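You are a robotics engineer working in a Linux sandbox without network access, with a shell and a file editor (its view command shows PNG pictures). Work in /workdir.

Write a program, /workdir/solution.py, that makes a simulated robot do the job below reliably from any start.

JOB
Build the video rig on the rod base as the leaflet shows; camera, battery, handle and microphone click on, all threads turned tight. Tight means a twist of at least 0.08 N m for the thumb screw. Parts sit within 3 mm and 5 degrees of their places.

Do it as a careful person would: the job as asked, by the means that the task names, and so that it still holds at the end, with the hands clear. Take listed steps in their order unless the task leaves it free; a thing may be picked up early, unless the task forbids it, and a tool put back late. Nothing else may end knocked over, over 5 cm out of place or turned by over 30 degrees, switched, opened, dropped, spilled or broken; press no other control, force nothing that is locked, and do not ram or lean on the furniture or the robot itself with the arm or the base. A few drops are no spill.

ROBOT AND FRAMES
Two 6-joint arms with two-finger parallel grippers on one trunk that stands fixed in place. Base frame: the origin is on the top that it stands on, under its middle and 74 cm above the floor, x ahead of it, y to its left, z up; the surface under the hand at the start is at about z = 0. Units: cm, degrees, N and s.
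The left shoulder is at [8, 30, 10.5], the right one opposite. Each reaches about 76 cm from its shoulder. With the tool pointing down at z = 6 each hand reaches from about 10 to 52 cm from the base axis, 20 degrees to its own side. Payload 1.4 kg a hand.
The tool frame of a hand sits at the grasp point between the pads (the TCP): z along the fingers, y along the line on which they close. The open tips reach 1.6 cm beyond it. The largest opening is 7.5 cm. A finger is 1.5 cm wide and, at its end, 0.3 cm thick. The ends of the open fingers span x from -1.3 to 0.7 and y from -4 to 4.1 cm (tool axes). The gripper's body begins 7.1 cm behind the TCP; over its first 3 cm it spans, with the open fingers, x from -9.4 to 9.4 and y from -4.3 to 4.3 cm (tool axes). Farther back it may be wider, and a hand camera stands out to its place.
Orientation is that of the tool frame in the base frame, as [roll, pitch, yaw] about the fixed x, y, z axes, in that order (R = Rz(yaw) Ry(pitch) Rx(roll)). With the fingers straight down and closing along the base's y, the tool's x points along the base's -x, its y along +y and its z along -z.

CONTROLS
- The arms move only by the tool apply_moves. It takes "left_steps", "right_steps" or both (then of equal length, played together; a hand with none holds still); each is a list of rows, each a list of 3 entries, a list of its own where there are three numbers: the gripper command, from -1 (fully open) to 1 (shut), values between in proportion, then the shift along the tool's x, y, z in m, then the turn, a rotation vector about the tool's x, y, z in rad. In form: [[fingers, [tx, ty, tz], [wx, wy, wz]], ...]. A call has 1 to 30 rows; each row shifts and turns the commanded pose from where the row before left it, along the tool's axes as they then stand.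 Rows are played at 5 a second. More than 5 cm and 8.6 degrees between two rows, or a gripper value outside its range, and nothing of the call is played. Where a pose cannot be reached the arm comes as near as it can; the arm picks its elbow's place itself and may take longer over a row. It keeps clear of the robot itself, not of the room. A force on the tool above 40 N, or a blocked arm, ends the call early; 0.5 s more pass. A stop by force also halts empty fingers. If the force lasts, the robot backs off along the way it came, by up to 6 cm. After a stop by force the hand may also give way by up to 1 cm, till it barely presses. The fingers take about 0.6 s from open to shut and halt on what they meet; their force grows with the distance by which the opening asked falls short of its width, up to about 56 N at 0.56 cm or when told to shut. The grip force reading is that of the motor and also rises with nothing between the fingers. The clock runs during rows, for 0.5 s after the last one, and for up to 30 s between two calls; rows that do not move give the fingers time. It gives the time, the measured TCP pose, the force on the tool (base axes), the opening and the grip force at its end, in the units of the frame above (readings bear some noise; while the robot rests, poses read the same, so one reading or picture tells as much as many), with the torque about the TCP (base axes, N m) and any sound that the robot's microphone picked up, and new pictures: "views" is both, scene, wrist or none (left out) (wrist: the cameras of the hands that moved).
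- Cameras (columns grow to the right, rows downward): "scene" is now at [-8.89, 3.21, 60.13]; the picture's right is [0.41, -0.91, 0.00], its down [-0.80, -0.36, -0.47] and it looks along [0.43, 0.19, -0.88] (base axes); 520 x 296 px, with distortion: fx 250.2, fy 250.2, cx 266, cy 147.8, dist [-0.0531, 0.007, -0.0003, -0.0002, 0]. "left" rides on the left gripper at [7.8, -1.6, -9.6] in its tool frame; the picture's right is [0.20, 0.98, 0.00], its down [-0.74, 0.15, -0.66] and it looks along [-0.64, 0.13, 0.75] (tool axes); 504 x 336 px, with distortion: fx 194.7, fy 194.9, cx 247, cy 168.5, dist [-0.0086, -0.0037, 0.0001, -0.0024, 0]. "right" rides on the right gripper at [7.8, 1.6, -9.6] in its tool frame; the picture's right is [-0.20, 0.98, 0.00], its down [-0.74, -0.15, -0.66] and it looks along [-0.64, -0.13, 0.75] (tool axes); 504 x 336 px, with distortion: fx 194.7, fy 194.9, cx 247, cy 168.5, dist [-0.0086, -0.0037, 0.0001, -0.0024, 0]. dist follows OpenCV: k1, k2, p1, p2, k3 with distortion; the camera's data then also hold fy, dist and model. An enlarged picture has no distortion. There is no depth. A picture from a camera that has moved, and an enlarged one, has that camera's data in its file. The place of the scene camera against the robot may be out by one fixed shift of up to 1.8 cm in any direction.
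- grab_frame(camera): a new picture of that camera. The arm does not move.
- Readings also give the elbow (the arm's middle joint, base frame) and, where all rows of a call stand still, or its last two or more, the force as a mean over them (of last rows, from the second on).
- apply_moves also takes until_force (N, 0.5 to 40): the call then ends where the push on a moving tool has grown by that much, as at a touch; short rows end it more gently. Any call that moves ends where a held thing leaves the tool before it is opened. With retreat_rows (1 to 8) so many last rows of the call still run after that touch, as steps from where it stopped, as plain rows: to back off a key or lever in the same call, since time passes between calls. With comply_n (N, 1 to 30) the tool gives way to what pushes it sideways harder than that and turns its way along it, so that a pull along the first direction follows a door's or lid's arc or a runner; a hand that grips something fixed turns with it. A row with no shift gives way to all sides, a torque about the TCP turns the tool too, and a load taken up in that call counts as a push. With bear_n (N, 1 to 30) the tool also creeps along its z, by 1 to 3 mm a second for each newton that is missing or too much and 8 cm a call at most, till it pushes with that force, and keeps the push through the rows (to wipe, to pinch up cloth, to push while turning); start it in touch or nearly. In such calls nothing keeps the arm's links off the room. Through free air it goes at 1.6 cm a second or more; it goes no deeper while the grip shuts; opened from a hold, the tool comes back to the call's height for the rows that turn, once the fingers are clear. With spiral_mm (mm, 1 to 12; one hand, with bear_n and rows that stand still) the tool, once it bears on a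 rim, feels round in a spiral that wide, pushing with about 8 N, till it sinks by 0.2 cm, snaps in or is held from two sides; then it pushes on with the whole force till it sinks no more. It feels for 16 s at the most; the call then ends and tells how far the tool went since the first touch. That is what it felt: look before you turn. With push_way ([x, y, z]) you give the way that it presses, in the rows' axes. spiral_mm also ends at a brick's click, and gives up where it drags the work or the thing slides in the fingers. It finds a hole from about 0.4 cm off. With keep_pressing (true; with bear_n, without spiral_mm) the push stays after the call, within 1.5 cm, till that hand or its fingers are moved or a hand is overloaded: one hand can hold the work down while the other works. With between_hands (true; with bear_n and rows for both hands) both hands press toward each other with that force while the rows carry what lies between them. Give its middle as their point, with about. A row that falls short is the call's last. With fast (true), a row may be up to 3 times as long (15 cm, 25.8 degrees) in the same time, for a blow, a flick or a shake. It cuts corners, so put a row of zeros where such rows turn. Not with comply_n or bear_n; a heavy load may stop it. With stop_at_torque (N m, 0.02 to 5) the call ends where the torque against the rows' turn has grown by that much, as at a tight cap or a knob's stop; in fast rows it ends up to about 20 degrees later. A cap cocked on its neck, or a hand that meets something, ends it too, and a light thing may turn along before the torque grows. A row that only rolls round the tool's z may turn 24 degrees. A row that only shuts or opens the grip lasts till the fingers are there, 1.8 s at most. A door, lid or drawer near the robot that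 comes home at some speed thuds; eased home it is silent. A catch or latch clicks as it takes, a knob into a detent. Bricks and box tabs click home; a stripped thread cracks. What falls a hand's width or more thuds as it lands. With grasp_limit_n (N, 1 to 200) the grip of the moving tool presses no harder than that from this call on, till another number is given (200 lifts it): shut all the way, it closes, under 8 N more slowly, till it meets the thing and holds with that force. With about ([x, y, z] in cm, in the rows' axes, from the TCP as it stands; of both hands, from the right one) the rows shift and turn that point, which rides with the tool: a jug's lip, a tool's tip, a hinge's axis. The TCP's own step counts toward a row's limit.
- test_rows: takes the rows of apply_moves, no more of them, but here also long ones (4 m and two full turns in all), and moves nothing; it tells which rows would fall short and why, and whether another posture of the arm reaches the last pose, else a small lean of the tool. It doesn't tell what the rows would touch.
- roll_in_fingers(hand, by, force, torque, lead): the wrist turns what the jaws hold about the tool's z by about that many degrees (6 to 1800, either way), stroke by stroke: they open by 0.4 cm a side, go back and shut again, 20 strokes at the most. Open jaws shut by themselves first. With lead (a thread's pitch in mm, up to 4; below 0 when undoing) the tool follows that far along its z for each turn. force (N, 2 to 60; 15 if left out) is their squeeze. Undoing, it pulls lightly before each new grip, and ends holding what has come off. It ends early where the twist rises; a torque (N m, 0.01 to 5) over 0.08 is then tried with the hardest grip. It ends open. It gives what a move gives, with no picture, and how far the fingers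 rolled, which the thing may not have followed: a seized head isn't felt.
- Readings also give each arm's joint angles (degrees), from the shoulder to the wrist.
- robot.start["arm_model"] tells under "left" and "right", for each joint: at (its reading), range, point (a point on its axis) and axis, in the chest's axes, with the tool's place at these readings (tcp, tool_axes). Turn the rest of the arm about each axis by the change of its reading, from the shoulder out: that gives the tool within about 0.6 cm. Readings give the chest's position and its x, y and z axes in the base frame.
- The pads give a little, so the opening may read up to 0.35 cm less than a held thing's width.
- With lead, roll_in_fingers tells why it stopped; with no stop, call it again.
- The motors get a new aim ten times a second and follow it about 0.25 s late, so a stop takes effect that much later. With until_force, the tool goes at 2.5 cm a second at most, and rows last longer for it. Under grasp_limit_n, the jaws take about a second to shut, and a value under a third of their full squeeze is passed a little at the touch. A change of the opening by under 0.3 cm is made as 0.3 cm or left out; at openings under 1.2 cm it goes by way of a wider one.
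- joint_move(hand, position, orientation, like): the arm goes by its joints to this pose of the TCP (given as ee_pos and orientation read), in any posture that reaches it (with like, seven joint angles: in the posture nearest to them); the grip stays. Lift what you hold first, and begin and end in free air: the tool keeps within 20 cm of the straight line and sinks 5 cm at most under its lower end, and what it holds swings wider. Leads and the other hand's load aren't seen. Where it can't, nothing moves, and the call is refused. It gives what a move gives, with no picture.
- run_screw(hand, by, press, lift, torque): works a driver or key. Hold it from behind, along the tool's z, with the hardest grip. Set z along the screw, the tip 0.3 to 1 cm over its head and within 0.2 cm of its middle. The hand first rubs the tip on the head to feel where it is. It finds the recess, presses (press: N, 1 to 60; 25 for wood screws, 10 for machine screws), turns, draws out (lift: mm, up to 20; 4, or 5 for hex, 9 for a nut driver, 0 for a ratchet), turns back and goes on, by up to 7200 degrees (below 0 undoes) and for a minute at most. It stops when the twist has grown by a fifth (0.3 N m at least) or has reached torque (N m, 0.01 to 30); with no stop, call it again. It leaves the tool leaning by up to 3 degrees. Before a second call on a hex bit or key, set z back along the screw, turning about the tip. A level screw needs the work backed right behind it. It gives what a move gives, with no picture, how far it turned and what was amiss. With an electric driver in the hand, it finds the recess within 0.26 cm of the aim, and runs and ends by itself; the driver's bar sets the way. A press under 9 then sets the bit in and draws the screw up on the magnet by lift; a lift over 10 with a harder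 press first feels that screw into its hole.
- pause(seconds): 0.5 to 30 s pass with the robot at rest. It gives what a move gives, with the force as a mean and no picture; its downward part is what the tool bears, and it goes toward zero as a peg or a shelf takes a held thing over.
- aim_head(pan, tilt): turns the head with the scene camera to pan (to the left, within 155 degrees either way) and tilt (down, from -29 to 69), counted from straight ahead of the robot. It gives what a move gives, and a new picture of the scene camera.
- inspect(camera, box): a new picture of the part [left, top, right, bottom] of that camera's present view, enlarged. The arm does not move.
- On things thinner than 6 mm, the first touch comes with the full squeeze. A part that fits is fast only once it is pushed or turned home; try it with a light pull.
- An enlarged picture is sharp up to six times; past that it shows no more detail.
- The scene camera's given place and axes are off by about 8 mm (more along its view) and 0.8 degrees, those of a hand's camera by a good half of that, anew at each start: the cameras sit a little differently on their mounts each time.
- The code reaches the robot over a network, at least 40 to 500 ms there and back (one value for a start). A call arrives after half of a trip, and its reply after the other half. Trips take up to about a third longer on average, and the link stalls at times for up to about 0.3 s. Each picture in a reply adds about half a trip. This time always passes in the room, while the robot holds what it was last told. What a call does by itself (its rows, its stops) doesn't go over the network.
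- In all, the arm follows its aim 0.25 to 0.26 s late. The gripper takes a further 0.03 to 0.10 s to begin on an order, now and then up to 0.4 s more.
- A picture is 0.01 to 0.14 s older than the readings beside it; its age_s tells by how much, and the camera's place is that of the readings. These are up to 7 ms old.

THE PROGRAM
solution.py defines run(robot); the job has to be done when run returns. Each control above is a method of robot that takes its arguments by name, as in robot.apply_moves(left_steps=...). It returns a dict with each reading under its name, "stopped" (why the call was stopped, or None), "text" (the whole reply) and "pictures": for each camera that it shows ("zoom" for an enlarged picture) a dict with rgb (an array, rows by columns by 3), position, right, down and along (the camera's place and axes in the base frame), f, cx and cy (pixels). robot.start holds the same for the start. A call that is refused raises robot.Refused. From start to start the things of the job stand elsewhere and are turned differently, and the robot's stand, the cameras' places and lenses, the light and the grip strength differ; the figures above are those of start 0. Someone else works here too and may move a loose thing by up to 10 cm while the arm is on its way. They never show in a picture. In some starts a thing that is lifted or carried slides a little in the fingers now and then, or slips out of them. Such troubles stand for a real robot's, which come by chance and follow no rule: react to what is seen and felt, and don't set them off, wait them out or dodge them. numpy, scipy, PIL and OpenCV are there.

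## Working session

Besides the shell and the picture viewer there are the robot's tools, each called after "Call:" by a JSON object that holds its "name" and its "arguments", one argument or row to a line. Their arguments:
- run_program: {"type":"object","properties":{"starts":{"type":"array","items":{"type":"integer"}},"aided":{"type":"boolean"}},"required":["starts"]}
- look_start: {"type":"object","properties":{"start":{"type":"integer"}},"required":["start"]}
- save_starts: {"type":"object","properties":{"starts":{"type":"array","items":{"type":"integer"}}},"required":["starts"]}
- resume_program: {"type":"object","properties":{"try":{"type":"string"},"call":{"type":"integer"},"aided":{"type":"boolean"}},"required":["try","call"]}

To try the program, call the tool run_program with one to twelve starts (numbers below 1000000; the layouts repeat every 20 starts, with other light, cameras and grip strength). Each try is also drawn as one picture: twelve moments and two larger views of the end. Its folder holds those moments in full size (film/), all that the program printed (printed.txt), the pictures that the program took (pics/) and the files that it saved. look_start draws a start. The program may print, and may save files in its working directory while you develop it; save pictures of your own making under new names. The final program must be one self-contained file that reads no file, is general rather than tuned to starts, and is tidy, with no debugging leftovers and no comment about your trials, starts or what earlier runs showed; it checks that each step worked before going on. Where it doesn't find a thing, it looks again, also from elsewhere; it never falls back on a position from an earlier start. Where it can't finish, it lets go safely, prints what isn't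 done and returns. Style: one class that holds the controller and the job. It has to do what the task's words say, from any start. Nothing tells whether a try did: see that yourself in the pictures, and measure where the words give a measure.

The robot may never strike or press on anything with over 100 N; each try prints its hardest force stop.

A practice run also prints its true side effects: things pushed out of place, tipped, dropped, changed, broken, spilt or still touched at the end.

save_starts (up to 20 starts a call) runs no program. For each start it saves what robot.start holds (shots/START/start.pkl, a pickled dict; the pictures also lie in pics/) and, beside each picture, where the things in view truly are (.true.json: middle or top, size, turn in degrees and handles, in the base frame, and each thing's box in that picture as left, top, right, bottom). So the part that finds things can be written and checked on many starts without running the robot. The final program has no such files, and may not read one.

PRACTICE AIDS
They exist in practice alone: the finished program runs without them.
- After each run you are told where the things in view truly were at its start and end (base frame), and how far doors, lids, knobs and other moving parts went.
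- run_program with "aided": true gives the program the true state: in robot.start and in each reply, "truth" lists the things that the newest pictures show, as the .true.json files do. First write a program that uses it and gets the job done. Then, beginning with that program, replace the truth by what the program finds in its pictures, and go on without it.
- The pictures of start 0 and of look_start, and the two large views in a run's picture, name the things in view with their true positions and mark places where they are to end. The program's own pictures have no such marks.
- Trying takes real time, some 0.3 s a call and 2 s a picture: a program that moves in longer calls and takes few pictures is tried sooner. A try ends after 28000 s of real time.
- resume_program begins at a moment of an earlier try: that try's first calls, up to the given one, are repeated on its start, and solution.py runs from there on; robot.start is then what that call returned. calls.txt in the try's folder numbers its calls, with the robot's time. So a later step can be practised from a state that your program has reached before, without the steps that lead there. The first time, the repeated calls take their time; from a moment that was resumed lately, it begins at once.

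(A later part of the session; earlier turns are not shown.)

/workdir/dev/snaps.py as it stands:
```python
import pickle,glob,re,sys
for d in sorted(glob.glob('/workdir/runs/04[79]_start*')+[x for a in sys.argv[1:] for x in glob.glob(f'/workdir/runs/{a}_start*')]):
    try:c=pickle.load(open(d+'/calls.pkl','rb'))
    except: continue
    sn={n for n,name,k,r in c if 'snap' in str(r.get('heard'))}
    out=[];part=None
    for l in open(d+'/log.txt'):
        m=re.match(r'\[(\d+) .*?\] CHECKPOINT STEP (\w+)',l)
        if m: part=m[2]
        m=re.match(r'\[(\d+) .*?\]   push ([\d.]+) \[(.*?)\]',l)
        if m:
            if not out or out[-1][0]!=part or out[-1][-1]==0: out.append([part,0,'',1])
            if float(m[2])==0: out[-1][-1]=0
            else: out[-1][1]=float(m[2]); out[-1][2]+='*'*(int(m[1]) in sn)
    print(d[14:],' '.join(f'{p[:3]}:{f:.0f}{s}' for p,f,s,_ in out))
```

Call:
{"name": "run_program", "arguments": {
  "starts": [61,62,63,64,65,66,67,68,69,70,71,72],
  "aided": false
}}

```text
start 61: the program ran to its end; ended at 3172 s after 1321 calls; force stops 0; side effects: none; picture: runs/063_start61/film.png
truly, at the start (base frame, cm): rig rod middle [28.8, 34.5, 1.5], turned 21.0 degrees; rig rod middle [48.0, 36.4, 1.5], turned -78.0 degrees; lens support middle [24.9, 24.2, 2.8], turned 157.0 degrees; matte box hood middle [29.3, 51.0, 6.1], turned 143.0 degrees; orange filter slide middle [43.0, 27.8, 5.8], turned -90.0 degrees; green filter slide middle [43.0, 22.2, 5.8], turned -90.0 degrees; thumb screw middle [50.2, -0.8, 1.8], turned -68.0 degrees; box camera middle [22.2, -15.5, 3.6], turned 165.0 degrees; block battery middle [47.5, -20.7, 2.8], turned -71.0 degrees; top handle middle [37.0, -13.0, 3.8], turned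 -90.0 degrees; rig microphone middle [41.7, 2.2, 2.0], turned 0.0 degrees; white lead middle [42.0, -33.0, 0.3]; green lead middle [42.0, -36.5, 0.3]; yellow lead middle [42.0, -40.0, 0.3]; video rig work board middle [35.5, 13.5, 1.5], turned -90.0 degrees; white plug middle [25.0, -33.0, 0.6], turned -90.0 degrees
truly, at the end (base frame, cm): rig rod middle [33.0, 17.5, 2.9], turned 90.0 degrees; rig rod middle [27.0, 17.5, 2.9], turned 90.0 degrees; lens support middle [30.0, 18.3, 3.6], turned 90.0 degrees; matte box hood middle [30.1, 23.9, 6.8], turned -90.0 degrees; orange filter slide middle [30.2, 23.3, 9.3], turned -90.0 degrees; green filter slide middle [30.1, 21.6, 9.3], turned -90.0 degrees; thumb screw middle [33.0, 14.4, 5.2], turned 62.0 degrees; thumb screw middle [27.0, 14.4, 5.2], turned -180.0 degrees; box camera middle [30.0, 11.7, 8.1], turned -90.0 degrees; block battery middle [30.0, 0.9, 8.0], turned -90.0 degrees; top handle middle [30.0, 7.8, 14.4], turned -90.0 degrees; rig microphone middle [30.0, 7.2, 19.1], turned -89.0 degrees
left [] troubles 1

start 62: the program ran to its end; ended at 2825 s after 1137 calls; force stops 0; side effects: none; picture: runs/063_start62/film.png
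truly, at the start (base frame, cm): rig rod middle [22.6, 32.5, 1.5], turned -17.0 degrees; rig rod middle [44.7, 42.6, 1.5], turned -47.0 degrees; lens support middle [22.4, 22.6, 2.8], turned -24.0 degrees; matte box hood middle [24.3, 51.6, 6.1], turned -47.0 degrees; orange filter slide middle [43.0, 27.8, 5.8], turned -90.0 degrees; green filter slide middle [43.0, 22.2, 5.8], turned -90.0 degrees; thumb screw middle [50.7, 4.2, 1.8], turned -70.0 degrees; thumb screw middle [36.9, 25.9, 1.8], turned -1.0 degrees; box camera middle [22.3, -21.2, 3.6], turned -54.0 degrees; block battery middle [52.1, -15.6, 2.6], turned 0.0 degrees; top handle middle [43.4, -19.0, 2.1], turned -39.0 degrees; rig microphone middle [49.0, -6.0, 2.2], turned 6.0 degrees; white lead middle [42.0, -33.0, 0.3]; green lead middle [42.0, -36.5, 0.3]; yellow lead middle [42.0, -40.0, 0.3]; video rig work board middle [35.5, 13.5, 1.5], turned -90.0 degrees
truly, at the end (base frame, cm): rig rod middle [27.0, 17.5, 2.9], turned 90.0 degrees; lens support middle [30.0, 18.3, 3.6], turned -90.0 degrees; matte box hood middle [30.0, 23.9, 6.8], turned -89.0 degrees; orange filter slide middle [30.0, 23.4, 9.3], turned -90.0 degrees; green filter slide middle [30.1, 21.6, 9.3], turned -89.0 degrees; thumb screw middle [27.0, 14.4, 5.2], turned 58.0 degrees; box camera middle [30.0, 11.7, 8.1], turned -90.0 degrees; block battery middle [30.0, 0.9, 8.0], turned -90.0 degrees; top handle middle [30.0, 7.8, 14.4], turned -91.0 degrees; rig microphone middle [30.0, 7.2, 19.1], turned -91.0 degrees
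left [] troubles 2

start 63: the program ran to its end; ended at 2730 s after 1000 calls; force stops 0; side effects: none; picture: runs/063_start63/film.png
truly, at the start (base frame, cm): rig rod middle [21.8, 20.7, 1.5], turned 101.0 degrees; rig rod middle [47.3, 27.5, 1.5], turned 5.0 degrees; lens support middle [31.9, 8.6, 2.8], turned 10.0 degrees; matte box hood middle [23.4, 38.4, 6.1], turned -102.0 degrees; orange filter slide middle [43.0, 12.8, 5.8], turned -90.0 degrees; green filter slide middle [43.0, 7.2, 5.8], turned -90.0 degrees; thumb screw middle [46.4, 19.4, 1.8], turned -55.0 degrees; thumb screw middle [51.1, -5.5, 1.3], turned -3.0 degrees; box camera middle [21.6, -31.7, 3.6], turned 103.0 degrees; block battery middle [43.8, -32.0, 2.8], turned -136.0 degrees; top handle middle [45.5, -40.9, 2.1], turned -160.0 degrees; rig microphone middle [41.9, -18.4, 2.2], turned 28.0 degrees; blue lead middle [42.0, 46.0, 0.3]; white lead middle [42.0, -48.0, 0.3]; red lead middle [42.0, 50.0, 0.3]; green lead middle [42.0, -51.5, 0.3]
truly, at the end (base frame, cm): rig rod middle [27.0, 2.5, 2.9], turned 90.0 degrees; rig rod middle [33.1, 2.5, 2.9], turned -90.0 degrees; lens support middle [30.1, 3.4, 3.6], turned 90.0 degrees; matte box hood middle [30.1, 8.9, 6.8], turned -90.0 degrees; orange filter slide middle [30.1, 8.3, 9.3], turned -90.0 degrees; green filter slide middle [30.1, 6.5, 9.3], turned -90.0 degrees; thumb screw middle [27.0, -0.6, 5.2], turned 34.0 degrees; box camera middle [30.0, -3.3, 8.1], turned -90.0 degrees; block battery middle [30.0, -14.1, 8.0], turned -90.0 degrees; top handle middle [30.0, -7.2, 14.4], turned -90.0 degrees; rig microphone middle [30.0, -7.8, 19.1], turned -89.0 degrees
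left [] troubles 0

start 64: the program ran to its end; ended at 3381 s after 1171 calls; force stops 0; side effects: none; picture: runs/063_start64/film.png
truly, at the start (base frame, cm): rig rod middle [30.8, 23.0, 1.5], turned -28.0 degrees; rig rod middle [45.2, 46.9, 1.5], turned -52.0 degrees; lens support middle [32.6, 50.3, 2.8], turned -83.0 degrees; matte box hood middle [29.8, 38.0, 6.1], turned 159.0 degrees; orange filter slide middle [43.0, 22.8, 5.8], turned -90.0 degrees; green filter slide middle [43.0, 17.2, 5.8], turned -90.0 degrees; thumb screw middle [41.5, -3.2, 1.8], turned -156.0 degrees; thumb screw middle [45.6, 27.6, 1.8], turned -127.0 degrees; box camera middle [22.2, -22.0, 3.6], turned 15.0 degrees; block battery middle [46.1, -29.0, 2.8], turned 169.0 degrees; top handle middle [46.7, -13.8, 2.1], turned 172.0 degrees; rig microphone middle [48.2, 4.2, 2.0], turned -97.0 degrees; white lead middle [42.0, -38.0, 0.3]; green lead middle [42.0, -41.5, 0.3]; yellow lead middle [42.0, -45.0, 0.3]; white plug middle [25.0, -38.0, 0.6], turned -90.0 degrees
truly, at the end (base frame, cm): rig rod middle [27.0, 12.5, 2.9], turned -90.0 degrees; rig rod middle [33.0, 12.5, 2.9], turned -90.0 degrees; lens support middle [30.0, 13.4, 3.6], turned 90.0 degrees; matte box hood middle [30.1, 18.9, 6.8], turned -90.0 degrees; orange filter slide middle [30.1, 18.3, 9.3], turned -90.0 degrees; green filter slide middle [30.1, 16.7, 9.3], turned -90.0 degrees; thumb screw middle [27.0, 9.4, 5.2], turned -92.0 degrees; box camera middle [30.0, 6.7, 8.1], turned -91.0 degrees; block battery middle [30.0, -4.1, 8.0], turned -90.0 degrees; top handle middle [30.0, 2.8, 14.4], turned -90.0 degrees; rig microphone middle [30.0, 2.2, 19.1], turned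 -90.0 degrees
left [] troubles 3

start 65: the program ran to its end; ended at 2512 s after 1018 calls; force stops 0; side effects: none; picture: runs/063_start65/film.png
truly, at the start (base frame, cm): rig rod middle [22.6, 33.3, 1.5], turned -141.0 degrees; rig rod middle [46.4, 55.6, 1.5], turned -164.0 degrees; lens support middle [24.4, 23.4, 2.8], turned 89.0 degrees; matte box hood middle [22.9, 54.4, 6.1], turned 61.0 degrees; orange filter slide middle [43.0, 32.8, 5.8], turned -90.0 degrees; green filter slide middle [43.0, 27.2, 5.8], turned -90.0 degrees; thumb screw middle [48.0, 20.9, 1.8], turned -170.0 degrees; thumb screw middle [39.3, 8.7, 1.8], turned -90.0 degrees; box camera middle [12.7, -12.1, 2.8], turned 71.0 degrees; block battery middle [43.5, -16.0, 2.8], turned 179.0 degrees; top handle middle [37.0, -8.0, 3.8], turned -90.0 degrees; rig microphone middle [40.0, 15.9, 2.0], turned -108.0 degrees; white lead middle [42.0, -28.0, 0.3]; green lead middle [42.0, -31.5, 0.3]; yellow lead middle [42.0, -35.0, 0.3]; video rig work board middle [35.5, 18.5, 1.5], turned -90.0 degrees
truly, at the end (base frame, cm): rig rod middle [27.0, 22.5, 2.9], turned -91.0 degrees; rig rod middle [33.0, 22.5, 2.9], turned 89.0 degrees; lens support middle [30.0, 23.3, 3.6], turned 90.0 degrees; matte box hood middle [30.0, 28.9, 6.8], turned -90.0 degrees; orange filter slide middle [30.1, 28.3, 9.3], turned -90.0 degrees; green filter slide middle [30.1, 26.7, 9.3], turned -90.0 degrees; thumb screw middle [27.0, 19.3, 5.2], turned 176.0 degrees; box camera middle [30.0, 16.6, 8.1], turned -90.0 degrees; block battery middle [30.0, 5.8, 8.0], turned -90.0 degrees; top handle middle [30.0, 12.7, 14.4], turned -90.0 degrees; rig microphone middle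 [30.0, 12.1, 19.1], turned -89.0 degrees; red plug middle [25.0, 70.0, 0.6], turned -90.0 degrees; blue plug middle [25.0, 66.0, 0.6], turned -90.0 degrees
left [] troubles 0

start 66: the program ran to its end; ended at 2848 s after 1117 calls; force stops 0; side effects: none; picture: runs/063_start66/film.png
truly, at the start (base frame, cm): rig rod middle [23.3, 22.7, 1.5], turned 120.0 degrees; rig rod middle [47.6, 29.7, 1.5], turned -21.0 degrees; lens support middle [23.4, 9.5, 2.8], turned 28.0 degrees; matte box hood middle [22.0, 37.2, 6.1], turned -47.0 degrees; orange filter slide middle [43.0, 12.8, 5.8], turned -90.0 degrees; green filter slide middle [43.0, 7.2, 5.8], turned -90.0 degrees; thumb screw middle [40.0, 3.0, 1.8], turned -103.0 degrees; thumb screw middle [48.2, -22.5, 1.8], turned -135.0 degrees; box camera middle [22.3, -32.9, 3.6], turned -22.0 degrees; block battery middle [46.1, -32.4, 2.8], turned 167.0 degrees; top handle middle [37.2, -26.9, 2.1], turned -119.0 degrees; rig microphone middle [43.4, -15.0, 2.0], turned 14.0 degrees; blue lead middle [42.0, 46.0, 0.3]; white lead middle [42.0, -48.0, 0.3]; red lead middle [42.0, 50.0, 0.3]; blue plug middle [25.0, 46.0, 0.6], turned -90.0 degrees
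truly, at the end (base frame, cm): rig rod middle [33.0, 2.5, 2.9], turned 90.0 degrees; rig rod middle [27.0, 2.5, 2.9], turned -90.0 degrees; lens support middle [30.0, 3.3, 3.6], turned 90.0 degrees; matte box hood middle [30.0, 8.9, 6.8], turned -90.0 degrees; orange filter slide middle [30.1, 8.4, 9.3], turned -90.0 degrees; green filter slide middle [30.1, 6.7, 9.3], turned -89.0 degrees; thumb screw middle [27.0, -0.6, 5.2], turned -119.0 degrees; box camera middle [30.0, -3.3, 8.1], turned -90.0 degrees; block battery middle [30.0, -14.1, 8.0], turned 90.0 degrees; top handle middle [30.0, -7.2, 14.4], turned -89.0 degrees; rig microphone middle [30.0, -7.8, 19.1], turned -89.0 degrees
left [] troubles 0

start 67: the program ran to its end; ended at 5091 s after 2509 calls; force stops 1, the hardest at 41 N; side effects: none; picture: runs/063_start67/film.png
truly, at the start (base frame, cm): rig rod middle [23.1, 26.0, 1.5], turned 24.0 degrees; rig rod middle [46.3, 15.4, 1.5], turned -62.0 degrees; lens support middle [28.1, 4.6, 2.8], turned -113.0 degrees; matte box hood middle [22.1, 12.5, 6.1], turned 101.0 degrees; orange filter slide middle [43.0, 2.8, 5.8], turned -90.0 degrees; green filter slide middle [43.0, -2.8, 5.8], turned -90.0 degrees; thumb screw middle [55.5, -1.6, 0.9], turned -178.0 degrees; thumb screw middle [50.1, -14.5, 1.8], turned -100.0 degrees; box camera middle [17.9, -43.2, 3.1], turned 144.0 degrees; block battery middle [44.8, -53.2, 2.8], turned -91.0 degrees; top handle middle [41.0, -41.9, 2.1], turned 38.0 degrees; rig microphone middle [45.3, -32.1, 2.3], turned -23.0 degrees; blue lead middle [42.0, 36.0, 0.3]; red lead middle [42.0, 40.0, 0.3]; rod base middle [30.0, -18.0, 2.8], turned -90.0 degrees; blue plug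 middle [25.0, 36.0, 0.6], turned -90.0 degrees
truly, at the end (base frame, cm): rig rod middle [27.0, -8.3, 2.9], turned -89.0 degrees; lens support middle [30.0, -7.3, 3.6], turned 93.0 degrees; matte box hood middle [29.9, -1.8, 6.8], turned -87.0 degrees; orange filter slide middle [30.0, -2.3, 9.3], turned -87.0 degrees; green filter slide middle [30.0, -4.2, 9.3], turned -87.0 degrees; thumb screw middle [27.1, -11.5, 5.2], turned -26.0 degrees; box camera middle [30.1, -14.1, 8.1], turned -89.0 degrees; block battery middle [30.3, -24.9, 8.0], turned -90.0 degrees; top handle middle [30.2, -18.0, 14.4], turned -89.0 degrees; rig microphone middle [30.2, -18.6, 19.1], turned -89.0 degrees
left [] troubles 5

start 68: the program ran to its end; ended at 2796 s after 1057 calls; force stops 0; side effects: none; picture: runs/063_start68/film.png
truly, at the start (base frame, cm): rig rod middle [22.1, 21.1, 1.5], turned 149.0 degrees; rig rod middle [44.3, 24.1, 1.5], turned 85.0 degrees; lens support middle [29.7, 9.9, 2.8], turned 105.0 degrees; matte box hood middle [22.4, 35.3, 6.1], turned 68.0 degrees; orange filter slide middle [43.0, 12.8, 5.8], turned -90.0 degrees; green filter slide middle [43.0, 7.2, 5.8], turned -90.0 degrees; thumb screw middle [38.7, -20.9, 1.8], turned -167.0 degrees; thumb screw middle [37.7, 2.1, 1.8], turned -153.0 degrees; box camera middle [22.8, -30.1, 3.6], turned -177.0 degrees; block battery middle [52.2, -26.8, 2.6], turned 0.0 degrees; top handle middle [37.0, -28.0, 3.8], turned -90.0 degrees; rig microphone middle [43.9, -10.4, 2.1], turned 1.0 degrees; blue lead middle [42.0, 46.0, 0.3]; white lead middle [42.0, -48.0, 0.3]; red lead middle [42.0, 50.0, 0.3]; green lead middle [42.0, -51.5, 0.3]
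truly, at the end (base frame, cm): rig rod middle [27.1, 2.5, 2.9], turned 90.0 degrees; rig rod middle [33.1, 2.5, 2.9], turned 89.0 degrees; lens support middle [30.1, 3.4, 3.6], turned 90.0 degrees; matte box hood middle [30.2, 8.9, 6.8], turned -90.0 degrees; orange filter slide middle [30.2, 8.4, 9.3], turned -90.0 degrees; green filter slide middle [30.2, 6.6, 9.3], turned -90.0 degrees; thumb screw middle [27.1, -0.6, 5.2], turned -16.0 degrees; box camera middle [30.0, -3.3, 8.1], turned -90.0 degrees; block battery middle [30.0, -14.1, 8.0], turned -90.0 degrees; top handle middle [30.0, -7.2, 14.4], turned -90.0 degrees; rig microphone middle [30.1, -7.8, 19.1], turned -87.0 degrees
left [] troubles 0

start 69: the program ran to its end; ended at 2737 s after 1071 calls; force stops 0; side effects: none; picture: runs/063_start69/film.png
truly, at the start (base frame, cm): rig rod middle [26.7, 8.8, 1.5], turned -118.0 degrees; rig rod middle [47.9, 28.4, 1.5], turned -163.0 degrees; lens support middle [35.4, 29.0, 2.8], turned -128.0 degrees; matte box hood middle [22.9, 32.6, 6.1], turned 61.0 degrees; orange filter slide middle [43.0, 12.8, 5.8], turned -90.0 degrees; green filter slide middle [43.0, 7.2, 5.8], turned -90.0 degrees; thumb screw middle [49.8, -4.6, 1.8], turned 161.0 degrees; thumb screw middle [37.8, 18.3, 1.8], turned -76.0 degrees; box camera middle [20.6, -28.3, 3.6], turned -116.0 degrees; block battery middle [52.3, -27.4, 2.6], turned 0.0 degrees; top handle middle [38.1, -31.4, 2.1], turned -170.0 degrees; rig microphone middle [46.0, -19.1, 3.3], turned -90.0 degrees; blue lead middle [42.0, 46.0, 0.3]; white lead middle [42.0, -48.0, 0.3]; red lead middle [42.0, 50.0, 0.3]; blue plug middle [25.0, 46.0, 0.6], turned -90.0 degrees
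truly, at the end (base frame, cm): rig rod middle [33.0, 2.5, 2.9], turned -90.0 degrees; rig rod middle [27.0, 2.5, 2.9], turned 90.0 degrees; lens support middle [30.0, 3.3, 3.6], turned -90.0 degrees; matte box hood middle [29.9, 8.9, 6.8], turned -90.0 degrees; orange filter slide middle [30.0, 8.3, 9.3], turned -90.0 degrees; green filter slide middle [30.0, 6.5, 9.3], turned -90.0 degrees; thumb screw middle [27.0, -0.6, 5.2], turned 147.0 degrees; box camera middle [30.0, -3.3, 8.1], turned -90.0 degrees; block battery middle [30.0, -14.1, 8.0], turned -90.0 degrees; top handle middle [30.0, -7.2, 14.4], turned -90.0 degrees; rig microphone middle [30.0, -7.8, 19.1], turned -89.0 degrees
left [] troubles 0

start 70: the program ran to its end; ended at 3324 s after 1329 calls; force stops 0; side effects: none; picture: runs/063_start70/film.png
truly, at the start (base frame, cm): rig rod middle [33.6, 20.0, 2.3], turned -90.0 degrees; rig rod middle [46.3, 22.7, 1.5], turned -174.0 degrees; lens support middle [24.0, 27.9, 2.8], turned -103.0 degrees; matte box hood middle [22.9, 17.8, 6.1], turned 82.0 degrees; orange filter slide middle [43.0, 2.8, 5.8], turned -90.0 degrees; green filter slide middle [43.0, -2.8, 5.8], turned -90.0 degrees; thumb screw middle [49.4, 0.9, 1.8], turned -162.0 degrees; thumb screw middle [49.7, -14.5, 1.8], turned -163.0 degrees; box camera middle [20.8, -40.5, 3.6], turned 42.0 degrees; block battery middle [44.2, -41.5, 2.8], turned -178.0 degrees; top handle middle [42.7, -51.4, 2.1], turned -138.0 degrees; rig microphone middle [50.7, -33.0, 1.7], turned -87.0 degrees; blue lead middle [42.0, 36.0, 0.3]; red lead middle [42.0, 40.0, 0.3]; rod base middle [30.0, -18.0, 2.8], turned -90.0 degrees; blue plug middle [25.0, 36.0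, 0.6], turned -90.0 degrees
truly, at the end (base frame, cm): rig rod middle [27.1, -7.5, 2.9], turned 89.0 degrees; lens support middle [30.1, -6.6, 3.6], turned 90.0 degrees; matte box hood middle [30.2, -1.0, 6.8], turned -92.0 degrees; orange filter slide middle [26.6, 19.1, 1.1], turned 14.0 degrees; green filter slide middle [30.2, -3.2, 9.3], turned -92.0 degrees; thumb screw middle [27.0, -10.6, 5.2], turned 49.0 degrees; box camera middle [30.0, -13.3, 8.1], turned -90.0 degrees; block battery middle [44.2, -41.5, 2.8], turned 165.0 degrees; top handle middle [42.7, -51.4, 2.1], turned -138.0 degrees; rig microphone middle [50.6, -33.0, 1.7], turned -88.0 degrees; yellow plug middle [23.9, -65.1, 0.7], turned -90.0 degrees; green plug middle [24.7, -61.4, 0.6], turned -90.0 degrees
left ['orange filter'] troubles 9

start 71: the program ran to its end; ended at 2588 s after 1063 calls; force stops 0; side effects: none; picture: runs/063_start71/film.png
truly, at the start (base frame, cm): rig rod middle [33.6, 30.0, 2.3], turned -90.0 degrees; rig rod middle [42.5, 24.5, 1.5], turned -84.0 degrees; lens support middle [26.6, 33.1, 2.8], turned -145.0 degrees; matte box hood middle [23.5, 11.6, 6.1], turned 54.0 degrees; orange filter slide middle [43.0, 12.8, 5.8], turned -90.0 degrees; green filter slide middle [43.0, 7.2, 5.8], turned -90.0 degrees; thumb screw middle [39.2, -6.0, 1.8], turned -168.0 degrees; thumb screw middle [40.9, -3.3, 1.8], turned -163.0 degrees; box camera middle [26.4, -42.9, 3.6], turned 6.0 degrees; block battery middle [45.8, -33.2, 2.8], turned -124.0 degrees; top handle middle [37.2, -37.3, 2.1], turned -90.0 degrees; rig microphone middle [51.6, 0.0, 1.7], turned -77.0 degrees; blue lead middle [42.0, 46.0, 0.3]; white lead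 middle [42.0, -48.0, 0.3]; red lead middle [42.0, 50.0, 0.3]; green lead middle [42.0, -51.5, 0.3]
truly, at the end (base frame, cm): rig rod middle [33.1, 2.5, 2.9], turned 89.0 degrees; rig rod middle [27.1, 2.5, 2.9], turned 89.0 degrees; lens support middle [30.1, 3.4, 3.6], turned -90.0 degrees; matte box hood middle [30.2, 8.9, 6.8], turned -90.0 degrees; orange filter slide middle [30.2, 8.4, 9.3], turned -90.0 degrees; green filter slide middle [30.2, 6.7, 9.3], turned -90.0 degrees; thumb screw middle [27.0, -0.6, 5.2], turned -35.0 degrees; box camera middle [30.0, -3.3, 8.1], turned -90.0 degrees; block battery middle [30.0, -14.1, 8.0], turned -90.0 degrees; top handle middle [30.0, -7.2, 14.4], turned -90.0 degrees; rig microphone middle [30.0, -7.8, 19.1], turned -89.0 degrees
left [] troubles 0

start 72: the program ran to its end; ended at 3101 s after 1317 calls; force stops 0; side effects: none; picture: runs/063_start72/film.png
truly, at the start (base frame, cm): rig rod middle [21.5, 34.7, 1.5], turned -161.0 degrees; rig rod middle [41.1, 36.9, 1.5], turned 96.0 degrees; lens support middle [20.9, 48.3, 2.8], turned 108.0 degrees; matte box hood middle [24.6, 20.9, 6.1], turned -10.0 degrees; orange filter slide middle [43.0, 22.8, 5.8], turned -90.0 degrees; green filter slide middle [43.0, 17.2, 5.8], turned -90.0 degrees; thumb screw middle [39.5, -8.4, 1.8], turned -128.0 degrees; thumb screw middle [42.3, -1.0, 1.8], turned -88.0 degrees; box camera middle [17.6, -25.1, 3.3], turned 76.0 degrees; block battery middle [52.1, -18.5, 2.6], turned 0.0 degrees; top handle middle [36.4, -21.2, 2.1], turned 136.0 degrees; rig microphone middle [48.0, -5.6, 2.3], turned -105.0 degrees; white lead middle [42.0, -38.0, 0.3]; green lead middle [42.0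, -41.5, 0.3]; yellow lead middle [42.0, -45.0, 0.3]; white plug middle [25.0, -38.0, 0.6], turned -90.0 degrees
truly, at the end (base frame, cm): rig rod middle [27.0, 12.4, 2.9], turned -91.0 degrees; lens support middle [30.0, 13.4, 3.6], turned 90.0 degrees; matte box hood middle [30.1, 18.8, 6.8], turned -89.0 degrees; orange filter slide middle [30.1, 18.4, 9.3], turned -89.0 degrees; green filter slide middle [30.2, 16.5, 9.3], turned -89.0 degrees; thumb screw middle [27.0, 9.3, 5.2], turned -26.0 degrees; box camera middle [30.0, 6.6, 8.1], turned -90.0 degrees; block battery middle [30.0, -4.2, 8.0], turned -90.0 degrees; top handle middle [30.0, 2.7, 14.4], turned -90.0 degrees; rig microphone middle [30.0, 2.1, 19.1], turned -89.0 degrees
left [] troubles 6
```

```bash
cd /workdir/dev; for s in 61 62 63 64 65 66 67 68 69 70 71 72; do echo "== $s"; grep "TROUBLE\|CRASH" ../runs/063_start$s/log.txt | cut -c1-160; done
```

```text
== 61
[313 686s 1015r] TROUBLE  no way to bring the near rod to its place ['fit', 'fit', 'fetch']
== 62
[60 239s 508r] TROUBLE  the left hand has met something ['fit', 'fit', 'fetch', 'bring', 'pick', 'pick', 'seize', 'slide', 'drive']
[368 1019s 1417r] TROUBLE BUG ~~~~^^^^^^^^^^^^^^^^^^^^
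== 63
== 64
[330 1110s 1422r] TROUBLE  a move was stopped: stopped in row 10 (left hand): the held thing left the tool; the commanded pose is now the measured one ['fit', '
[345 1157s 1463r] TROUBLE  the thumb screw 1 is not where it was ['fit', 'fit', 'fetch', 'bring', 'pick', 'pick', 'seize']
[523 1704s 2022r] TROUBLE  the lens support is not where it was ['fit', 'fit', 'fetch', 'bring', 'pick', 'pick', 'seize']
== 65
== 66
== 67
[1024 2475s 3009r] TROUBLE  the orange filter has turned in the fingers ['fit', 'fit', 'fetch', 'bring', 'put', 'put', 'finish', 'trim', 'advance', 'advance', '
[1030 2484s 3026r] TROUBLE  the orange filter has turned in the fingers ['fit', 'fit', 'adjust', 'finish', 'deepen', 'advance', 'advance', 'tool_at']
[1038 2501s 3061r] TROUBLE IN RECOVER RuntimeError('a move was stopped: stopped in row 15 (left hand): the force on the tool passed its limit at 41 N (the readi
[1224 2803s 3526r] TROUBLE  the hood does not sit in its place ['fit', 'fit', 'adjust']
[1529 3296s 4167r] TROUBLE  the hood does not sit in its place ['fit', 'fit', 'adjust']
[2053 4313s 5266r] TROUBLE  the hood does not sit in its place ['fit', 'fit', 'adjust']
== 68
== 69
== 70
[360 1040s 1395r] TROUBLE  a move was stopped: stopped in row 9 (left hand): the held thing left the tool; the commanded pose is now the measured one ['fit', 'f
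[1054 2719s 3321r] TROUBLE  the orange filter did not go in ['fit', 'fit', 'fetch', 'bring', 'put', 'put', 'enter']
[1206 3053s 3797r] TROUBLE  the orange filter did not go in ['fit', 'fit', 'fetch', 'bring', 'put', 'put', 'enter']
[1228 3088s 3842r] TROUBLE IN RECOVER RuntimeError('the orange filter did not stay where it was put')
[1247 3136s 3887r] TROUBLE  no way to bring the orange filter to its place ['fit', 'fit', 'fetch']
[1263 3171s 3915r] TROUBLE  no way to bring the orange filter to its place ['fit', 'fit', 'fetch']
[1279 3207s 3939r] TROUBLE  no way to bring the orange filter to its place ['fit', 'fit', 'fetch']
[1295 3240s 3963r] TROUBLE  no way to bring the orange filter to its place ['fit', 'fit', 'fetch']
[1311 3275s 3989r] TROUBLE  no way to bring the orange filter to its place ['fit', 'fit', 'fetch']
[1327 3311s 4017r] TROUBLE  no way to bring the orange filter to its place ['fit', 'fit', 'fetch']
== 71
== 72
[255 684s 1059r] TROUBLE  the rod 1 has toppled ['fit', 'fit', 'fetch', 'bring', 'put', 'put', 'leave', 'leave']
[325 837s 1204r] TROUBLE  the fingers did not close on the thumb screw 1 ['fit', 'fit', 'fetch', 'bring', 'pick', 'pick', 'seize']
[657 1698s 2093r] TROUBLE  the camera is not where it was ['fit', 'fit', 'fetch', 'bring', 'pick', 'pick', 'seize']
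[680 1784s 2150r] TROUBLE  the camera is not where it was ['fit', 'fit', 'fetch', 'bring', 'pick', 'pick', 'seize']
[703 1866s 2198r] TROUBLE  the camera is not where it was ['fit', 'fit', 'fetch', 'bring', 'pick', 'pick', 'seize']
[904 2304s 2720r] TROUBLE  the hood is not where it was ['fit', 'fit', 'adjust', 'seize']
```

```bash
cd /workdir/dev; python3 snaps.py 063 | grep 063; cat dt.sh; ls ../runs/063_start70 | head -20
```

```text
063_start61 cam:19* bat:14* han:14* mic:24*
063_start62 cam:24* bat:14* han:19* mic:19*
063_start63 cam:19* bat:9* han:24* mic:19*
063_start64 cam:24* bat:19* han:19* mic:19*
063_start65 cam:24* bat:19* han:14* mic:19*
063_start66 cam:24* bat:14* han:24* mic:19*
063_start67 cam:14* bat:14* han:19* mic:19*
063_start68 cam:14* bat:14* han:14* mic:24*
063_start69 cam:19* bat:19* han:9* mic:19*
063_start70 cam:24*
063_start71 cam:19* bat:9* han:19* mic:19*
063_start72 cam:24* bat:19* han:14* mic:19*
#!/bin/bash
# usage: dt.sh RUN_startS from to [width]: details
awk -v n=$2 -v m=$3 '{split($1,a,"[");if(a[2]+0>=n&&a[2]+0<=m)print}' /workdir/runs/$1/log.txt | grep -v -E "see [a-z]+:(bench|base) (share|FAILED)|route |CHECKPOINT" | sed -E 's/ +/ /g; s/ [0-9]+s [0-9]+r\]/]/; s/surprise/sur/; s/ off [0-9.]+px//; s/thumb screw/scr/g; s/\[ /[/g; s/ \]/]/g' | cut -c1-${4:-170}
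calls.pkl
calls.txt
ck
film
film.png
log.txt
ov
pics
printed.txt
solution.py
```

```bash
cd /workdir/dev; cat ../src/h_job.py
```

```text
    # ------------------------------------------------------------ the job

    def prepare(self):
        """Clear the view, find everything and learn the arms' errors."""
        for hand in HANDS:
            now = self.joints(hand)
            self.glide(hand, [now, raised(now), raised(parked(hand)), parked(hand)])
        self.find_bench()
        self.search(self.tiles(), self.missing())
        self.headroom = 7.0 * bool(self.missing())
        for hand in HANDS:
            self.calibrate(hand)
        self.margin, self.headroom = 1.5, 0.0
        self.free_base()
        self.look_around()

    def look_around(self):
        """Look from above with the hands' cameras for the parts that are still missing."""
        spots = np.array([(14, 2), (14, 26), (14, -22), (-3, -22), (-3, 28), (8, 44), (8, -36), (-12, 2), (2, 12), (2, -10)])
        for name in set(self.missing()) & set(self.last_seen):
            spots = spots[np.argsort(np.linalg.norm(spots - self.last_seen[name][:2], axis=1))]
        for x, y in spots + self.rng.uniform(-2, 2, spots.shape):
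            hand = "left" if y > self.values["stand"][1, 3] else "right"
            if not self.missing() or any(map(self.held, HANDS)):
                break
            self.park(other_hand(hand))
            self.headroom = 10.0
            try:
                seen = self.peer(hand, np.array([x, y, 1.0]), 30, [])
            finally:
                self.headroom = 0.0
            if seen:
                view = self.take(hand)
                self.observe_bench([view])
                self.search([view], self.missing())

    def survey(self):
        """Check that the loose parts still lie where they were, and find those that do not."""
        self.park(*HANDS)
        views = self.tiles()
        self.observe_bench(views, [(0.4, 3), (3, 12)])
        for name in self.loose():
            if self.shows("scene", name) > 0.5 and not any(self.match(view, name, 0.8) for view in views):
                self.doubt(name, 0.1, 1.0)
                if not self.regard(name, "scene", least=0.75):
                    self.forget(name)
        self.search(views, self.missing())
        if self.last_seen:
            self.look_around()
            self.last_seen = {}

    def bring(self, name, goals, moves=None):
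        """Take a part to one of its goals, planning anew after each grasp."""
        for count in range(12):
            moves = moves if moves and not count else self.plan(name, goals)
            if not moves:
                raise RuntimeError(f"no way to move the {name}")
            self.doing = name, moves[0]
            if self.parents[name] != moves[0].hand:
                self.pick(name, moves[0])
            elif moves[0].to is None:
                self.doing = name, moves[1]
                self.hand_over(name, moves[1])
            elif self.put(name, moves[0]) and moves[0].to.final:
                return
        raise RuntimeError(f"the {name} took too many grasps")

    def set_aside(self, name):
        self.bring(name, self.free_places(name, final=True))

    def goal(self, step):
        kind, carrier, at, way = STEPS[step]
        return make_place(frame(at), unit(way), np.linalg.norm(way), self.pose(carrier), final=True, carrier=carrier,
                          step=step, steepness=-0.999 if kind == "screw" else 0.5)

    def fetch(self, step):
        """Bring the handiest part for a step to its place, after clearing what is in its way."""
        def spares():
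            return [name for name in self.parts if PARTS.get(name) == STEPS[step][0] and name not in self.entered]
        for name in filter(None, map(self.held, HANDS)):
            if name not in spares() or self.in_the_way(name, self.goal(step)):
                self.set_aside(name)
        if not spares():
            self.park(*HANDS)
            self.look_around()
        for attempt in range(7):
            names = [name for name in spares() if self.parents[name] in HANDS] or spares()
            if not names:
                raise RuntimeError(f"the {step} was not found")
            goal = self.goal(step)
            plans = {name: self.plan(name, [goal]) for name in names}
            name = min(names, key=lambda name: plans[name][0].total if plans[name] else np.inf)
            blockers = self.in_the_way(name, goal)
            if plans[name] and not blockers:
                return self.bring(name, [goal], plans[name])
            if self.parents[name] in HANDS:
                self.set_aside(name)
            elif attempt == 0 and not blockers:
                self.verify(name)
            else:
                near = self.neighbours(name, goal)
                blockers = blockers or [other for other in near if self.plan(name, [goal], [other])][:1]
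                other = next((other for other in blockers + near if self.plan(other, self.free_places(other, final=True))), None)
                if other is None:
                    break
                self.set_aside(other)
        self.squeeze = min(self.squeeze + 0.15, 0.45)
        raise RuntimeError(f"no way to bring the {step} to its place")

    def verify(self, name):
        """Make sure where a part lies, or give it up as lost."""
        self.doubt(name, 0.4, 4)
        if self.misses.count(name) > 2 or not self.confirm(name) or name not in self.entered and not self.lies_steadily(name):
            self.forget(name)
        elif name not in self.entered:
            self.ground(name)
        elif self.gap(name, self.entered[name].to) > self.entered[name].to.depth + 0.2:
            del self.entered[name]

    def error(self, name):
        """How far a part is from its place, as a share of what is allowed; a long guide sees to the sides."""
        place = self.entered[name].to
        axis, pose, goal = self.parts[name].axis, self.pose(name), self.short_of(place, 0)
        angle = apart(pose, goal)[1] if axis is None else np.degrees(np.linalg.norm((pose - goal)[:3, axis]))
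        distance = np.linalg.norm(self.middle(name) - self.middle(name, goal))
        return max(distance / (0.6 if place.depth > 2 else 0.3), angle / 5,
                   abs(self.gap(name, place)) / WIDEST_GAPS.get(PARTS[name], 0.3))

    def adjust(self, name):
        """Take hold of a part that is in its opening again, till it sits where it should."""
        move, allowance = self.entered[name], -0.04
        for _ in range(4):
            if self.parents[name] not in HANDS:
                if self.error(name) < 0.7 and (PARTS[name] != "screw" or name in self.tight):
                    return
                self.doing, move.to.aside = (name, move), np.zeros(3)
                self.seize(name, move)
            self.finish(name, move.to, allowance)
            self.leave(name, move)
            allowance = np.clip(allowance - 0.5 * self.gap(name, move.to), -0.4, 0.4)
        if self.error(name) > 1.3:
            raise RuntimeError(f"the {name} does not sit in its place")

    def click_on(self, name):
        """Press a part that stands on its seat till it has snapped in."""
        move, tried = self.entered[name], []
        if self.parents[name] in HANDS:
            self.finish(name, move.to)
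            self.leave(name, move)
        while not self.clicked(name):
            if len(tried) == 3 or self.error(name) > 2:
                del self.entered[name]
                raise RuntimeError(f"the {name} did not click on")
            self.click(name, tried)

    def fit(self, step):
        """Do one step of the leaflet, or what is left of it."""
        def begun():
            return next((name for name, move in self.entered.items() if move.to.step == step), None)
        if begun() is None:
            self.survey()
            self.fetch(step)
        name = begun()
        if name in PRESS_POINTS:
            self.click_on(name)
        else:
            self.adjust(name)
        self.placed[step], self.doing, self.squeeze = name, (None, None), 0.0

    def blame(self, name, move):
        """Make the grasp that was in use, and those like it, dearer for later plans."""
        distance, angle = apart(self.parts[name].spins[:, None] @ move.grasp, self.parts[name].grasps)
        self.mishaps[name] = self.mishaps.get(name, 0) + 1.2 * np.any((distance < 1.5) & (angle < 17), 0)
        if self.parents[name] == other_hand(move.hand):
            self.fumbles.append(name)

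    def close_to(self, name, place):
        return place is not None and apart(self.pose(name), self.short_of(place, 0))[0] < place.depth + 2

    def check_hold(self, hand, move):
        """Grip again; a part that is gone may have dropped into its place or stuck in it, or else is lost."""
        name = self.held(hand)
        self.set_fingers(hand, 0, grasp_limit_n=200)
        if self.opening(hand) > EMPTY:
            self.doubt(name, 0.3, 5)
            self.review(name, hand)
        elif self.close_to(name, move.to) and move.to.step and (move.to.out[2] or self.gap(name, move.to) < move.to.depth - 0.5):
            self.entered[name] = move
            self.release(name, move.to)
        else:
            self.forget(name)

    def recover(self, start_over):
        """After a mishap, stop pushing, get clear, and see where the part in question is."""
        name, move = self.doing
        if name in self.parts:
            self.blame(name, move)
        for hand in filter(self.held, HANDS):
            self.check_hold(hand, move)
        self.relax(*HANDS)
        for hand in filter(self.idle, HANDS):
            self.set_fingers(hand, min(self.opening(hand) + 1.0, WIDEST))
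            with contextlib.suppress(RuntimeError):
                self.withdraw(hand)
        if name in self.parts and self.parents[name] not in HANDS:
            self.verify(name)
        elif name in self.parts and (name not in self.entered or start_over and move.to.depth > 2):
            if self.close_to(name, move.to):
                self.retreat(name, move.to)
            if start_over:
                self.set_aside(name)

    def persist(self, action, *arguments):
        """Try something a few times, recovering in between; tells whether it worked."""
        for attempt in range(9):
            try:
                if attempt:
                    self.recover(attempt % 2 == 0)
                action(*arguments)
                return True
            except (RuntimeError, ValueError, LookupError, self.robot.Refused) as trouble:
                print(f"Trouble: {trouble}.")
        return False

    def look_over(self):
        """See the parts that are only slid on once more, and take up the steps of those that have shifted again."""
        self.park(*HANDS)
        for name, most in (("hood", 0.9), ("green filter", 1.4), ("orange filter", 1.4)):
            if name in self.parts:
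                self.verify(name)
            if name not in self.entered or self.error(name) > most:
                self.placed.pop(name, None)

    def stand_down(self):
        """Set down what the hands hold and take them clear."""
        for name in filter(None, map(self.held, HANDS)):
            if name in self.entered:
                self.leave(name, self.entered[name])
            else:
                self.set_aside(name)
        self.park(*HANDS)

    def let_go(self):
        """As a last resort, lower what is still held as far as there is room, and open the fingers."""
        for hand in filter(self.held, HANDS):
            name = self.held(hand)
            joints = self.joints_for(hand, shifted(self.pose(hand), -np.outer(np.arange(0.4, 40, 0.4), Z)))
            free = (leeway(joints) > 0) & (self.room(hand, joints, self.opening(hand), (), self.load(hand)) > 0.05)
            if free[0]:
                self.drive(hand, joints[np.cumsum(~free) == 0])
            self.set_fingers(hand, self.parts[name].opening(self.opening(hand)))
            self.attach(name, "bench")
            self.withdraw(hand)
        self.park(*HANDS)

    def steps_left(self):
        return [step for step in STEPS if step not in self.placed]

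    def build(self):
        going, looks_left = self.persist(self.prepare), {"battery": 2, None: 3}
        while going and self.steps_left():
            going = self.persist(self.fit, self.steps_left()[0])
            coming = next(iter(self.steps_left()), None)
            if going and looks_left.get(coming):
                looks_left[coming] -= 1
                self.persist(self.look_over)
        if not self.persist(self.stand_down):
            with contextlib.suppress(RuntimeError, self.robot.Refused):
                self.let_go()
        print("Not done: " + ", ".join(self.steps_left()) + "." if self.steps_left() else "The rig is built.")


def run(robot):
    RigBuilder(robot).build()
```

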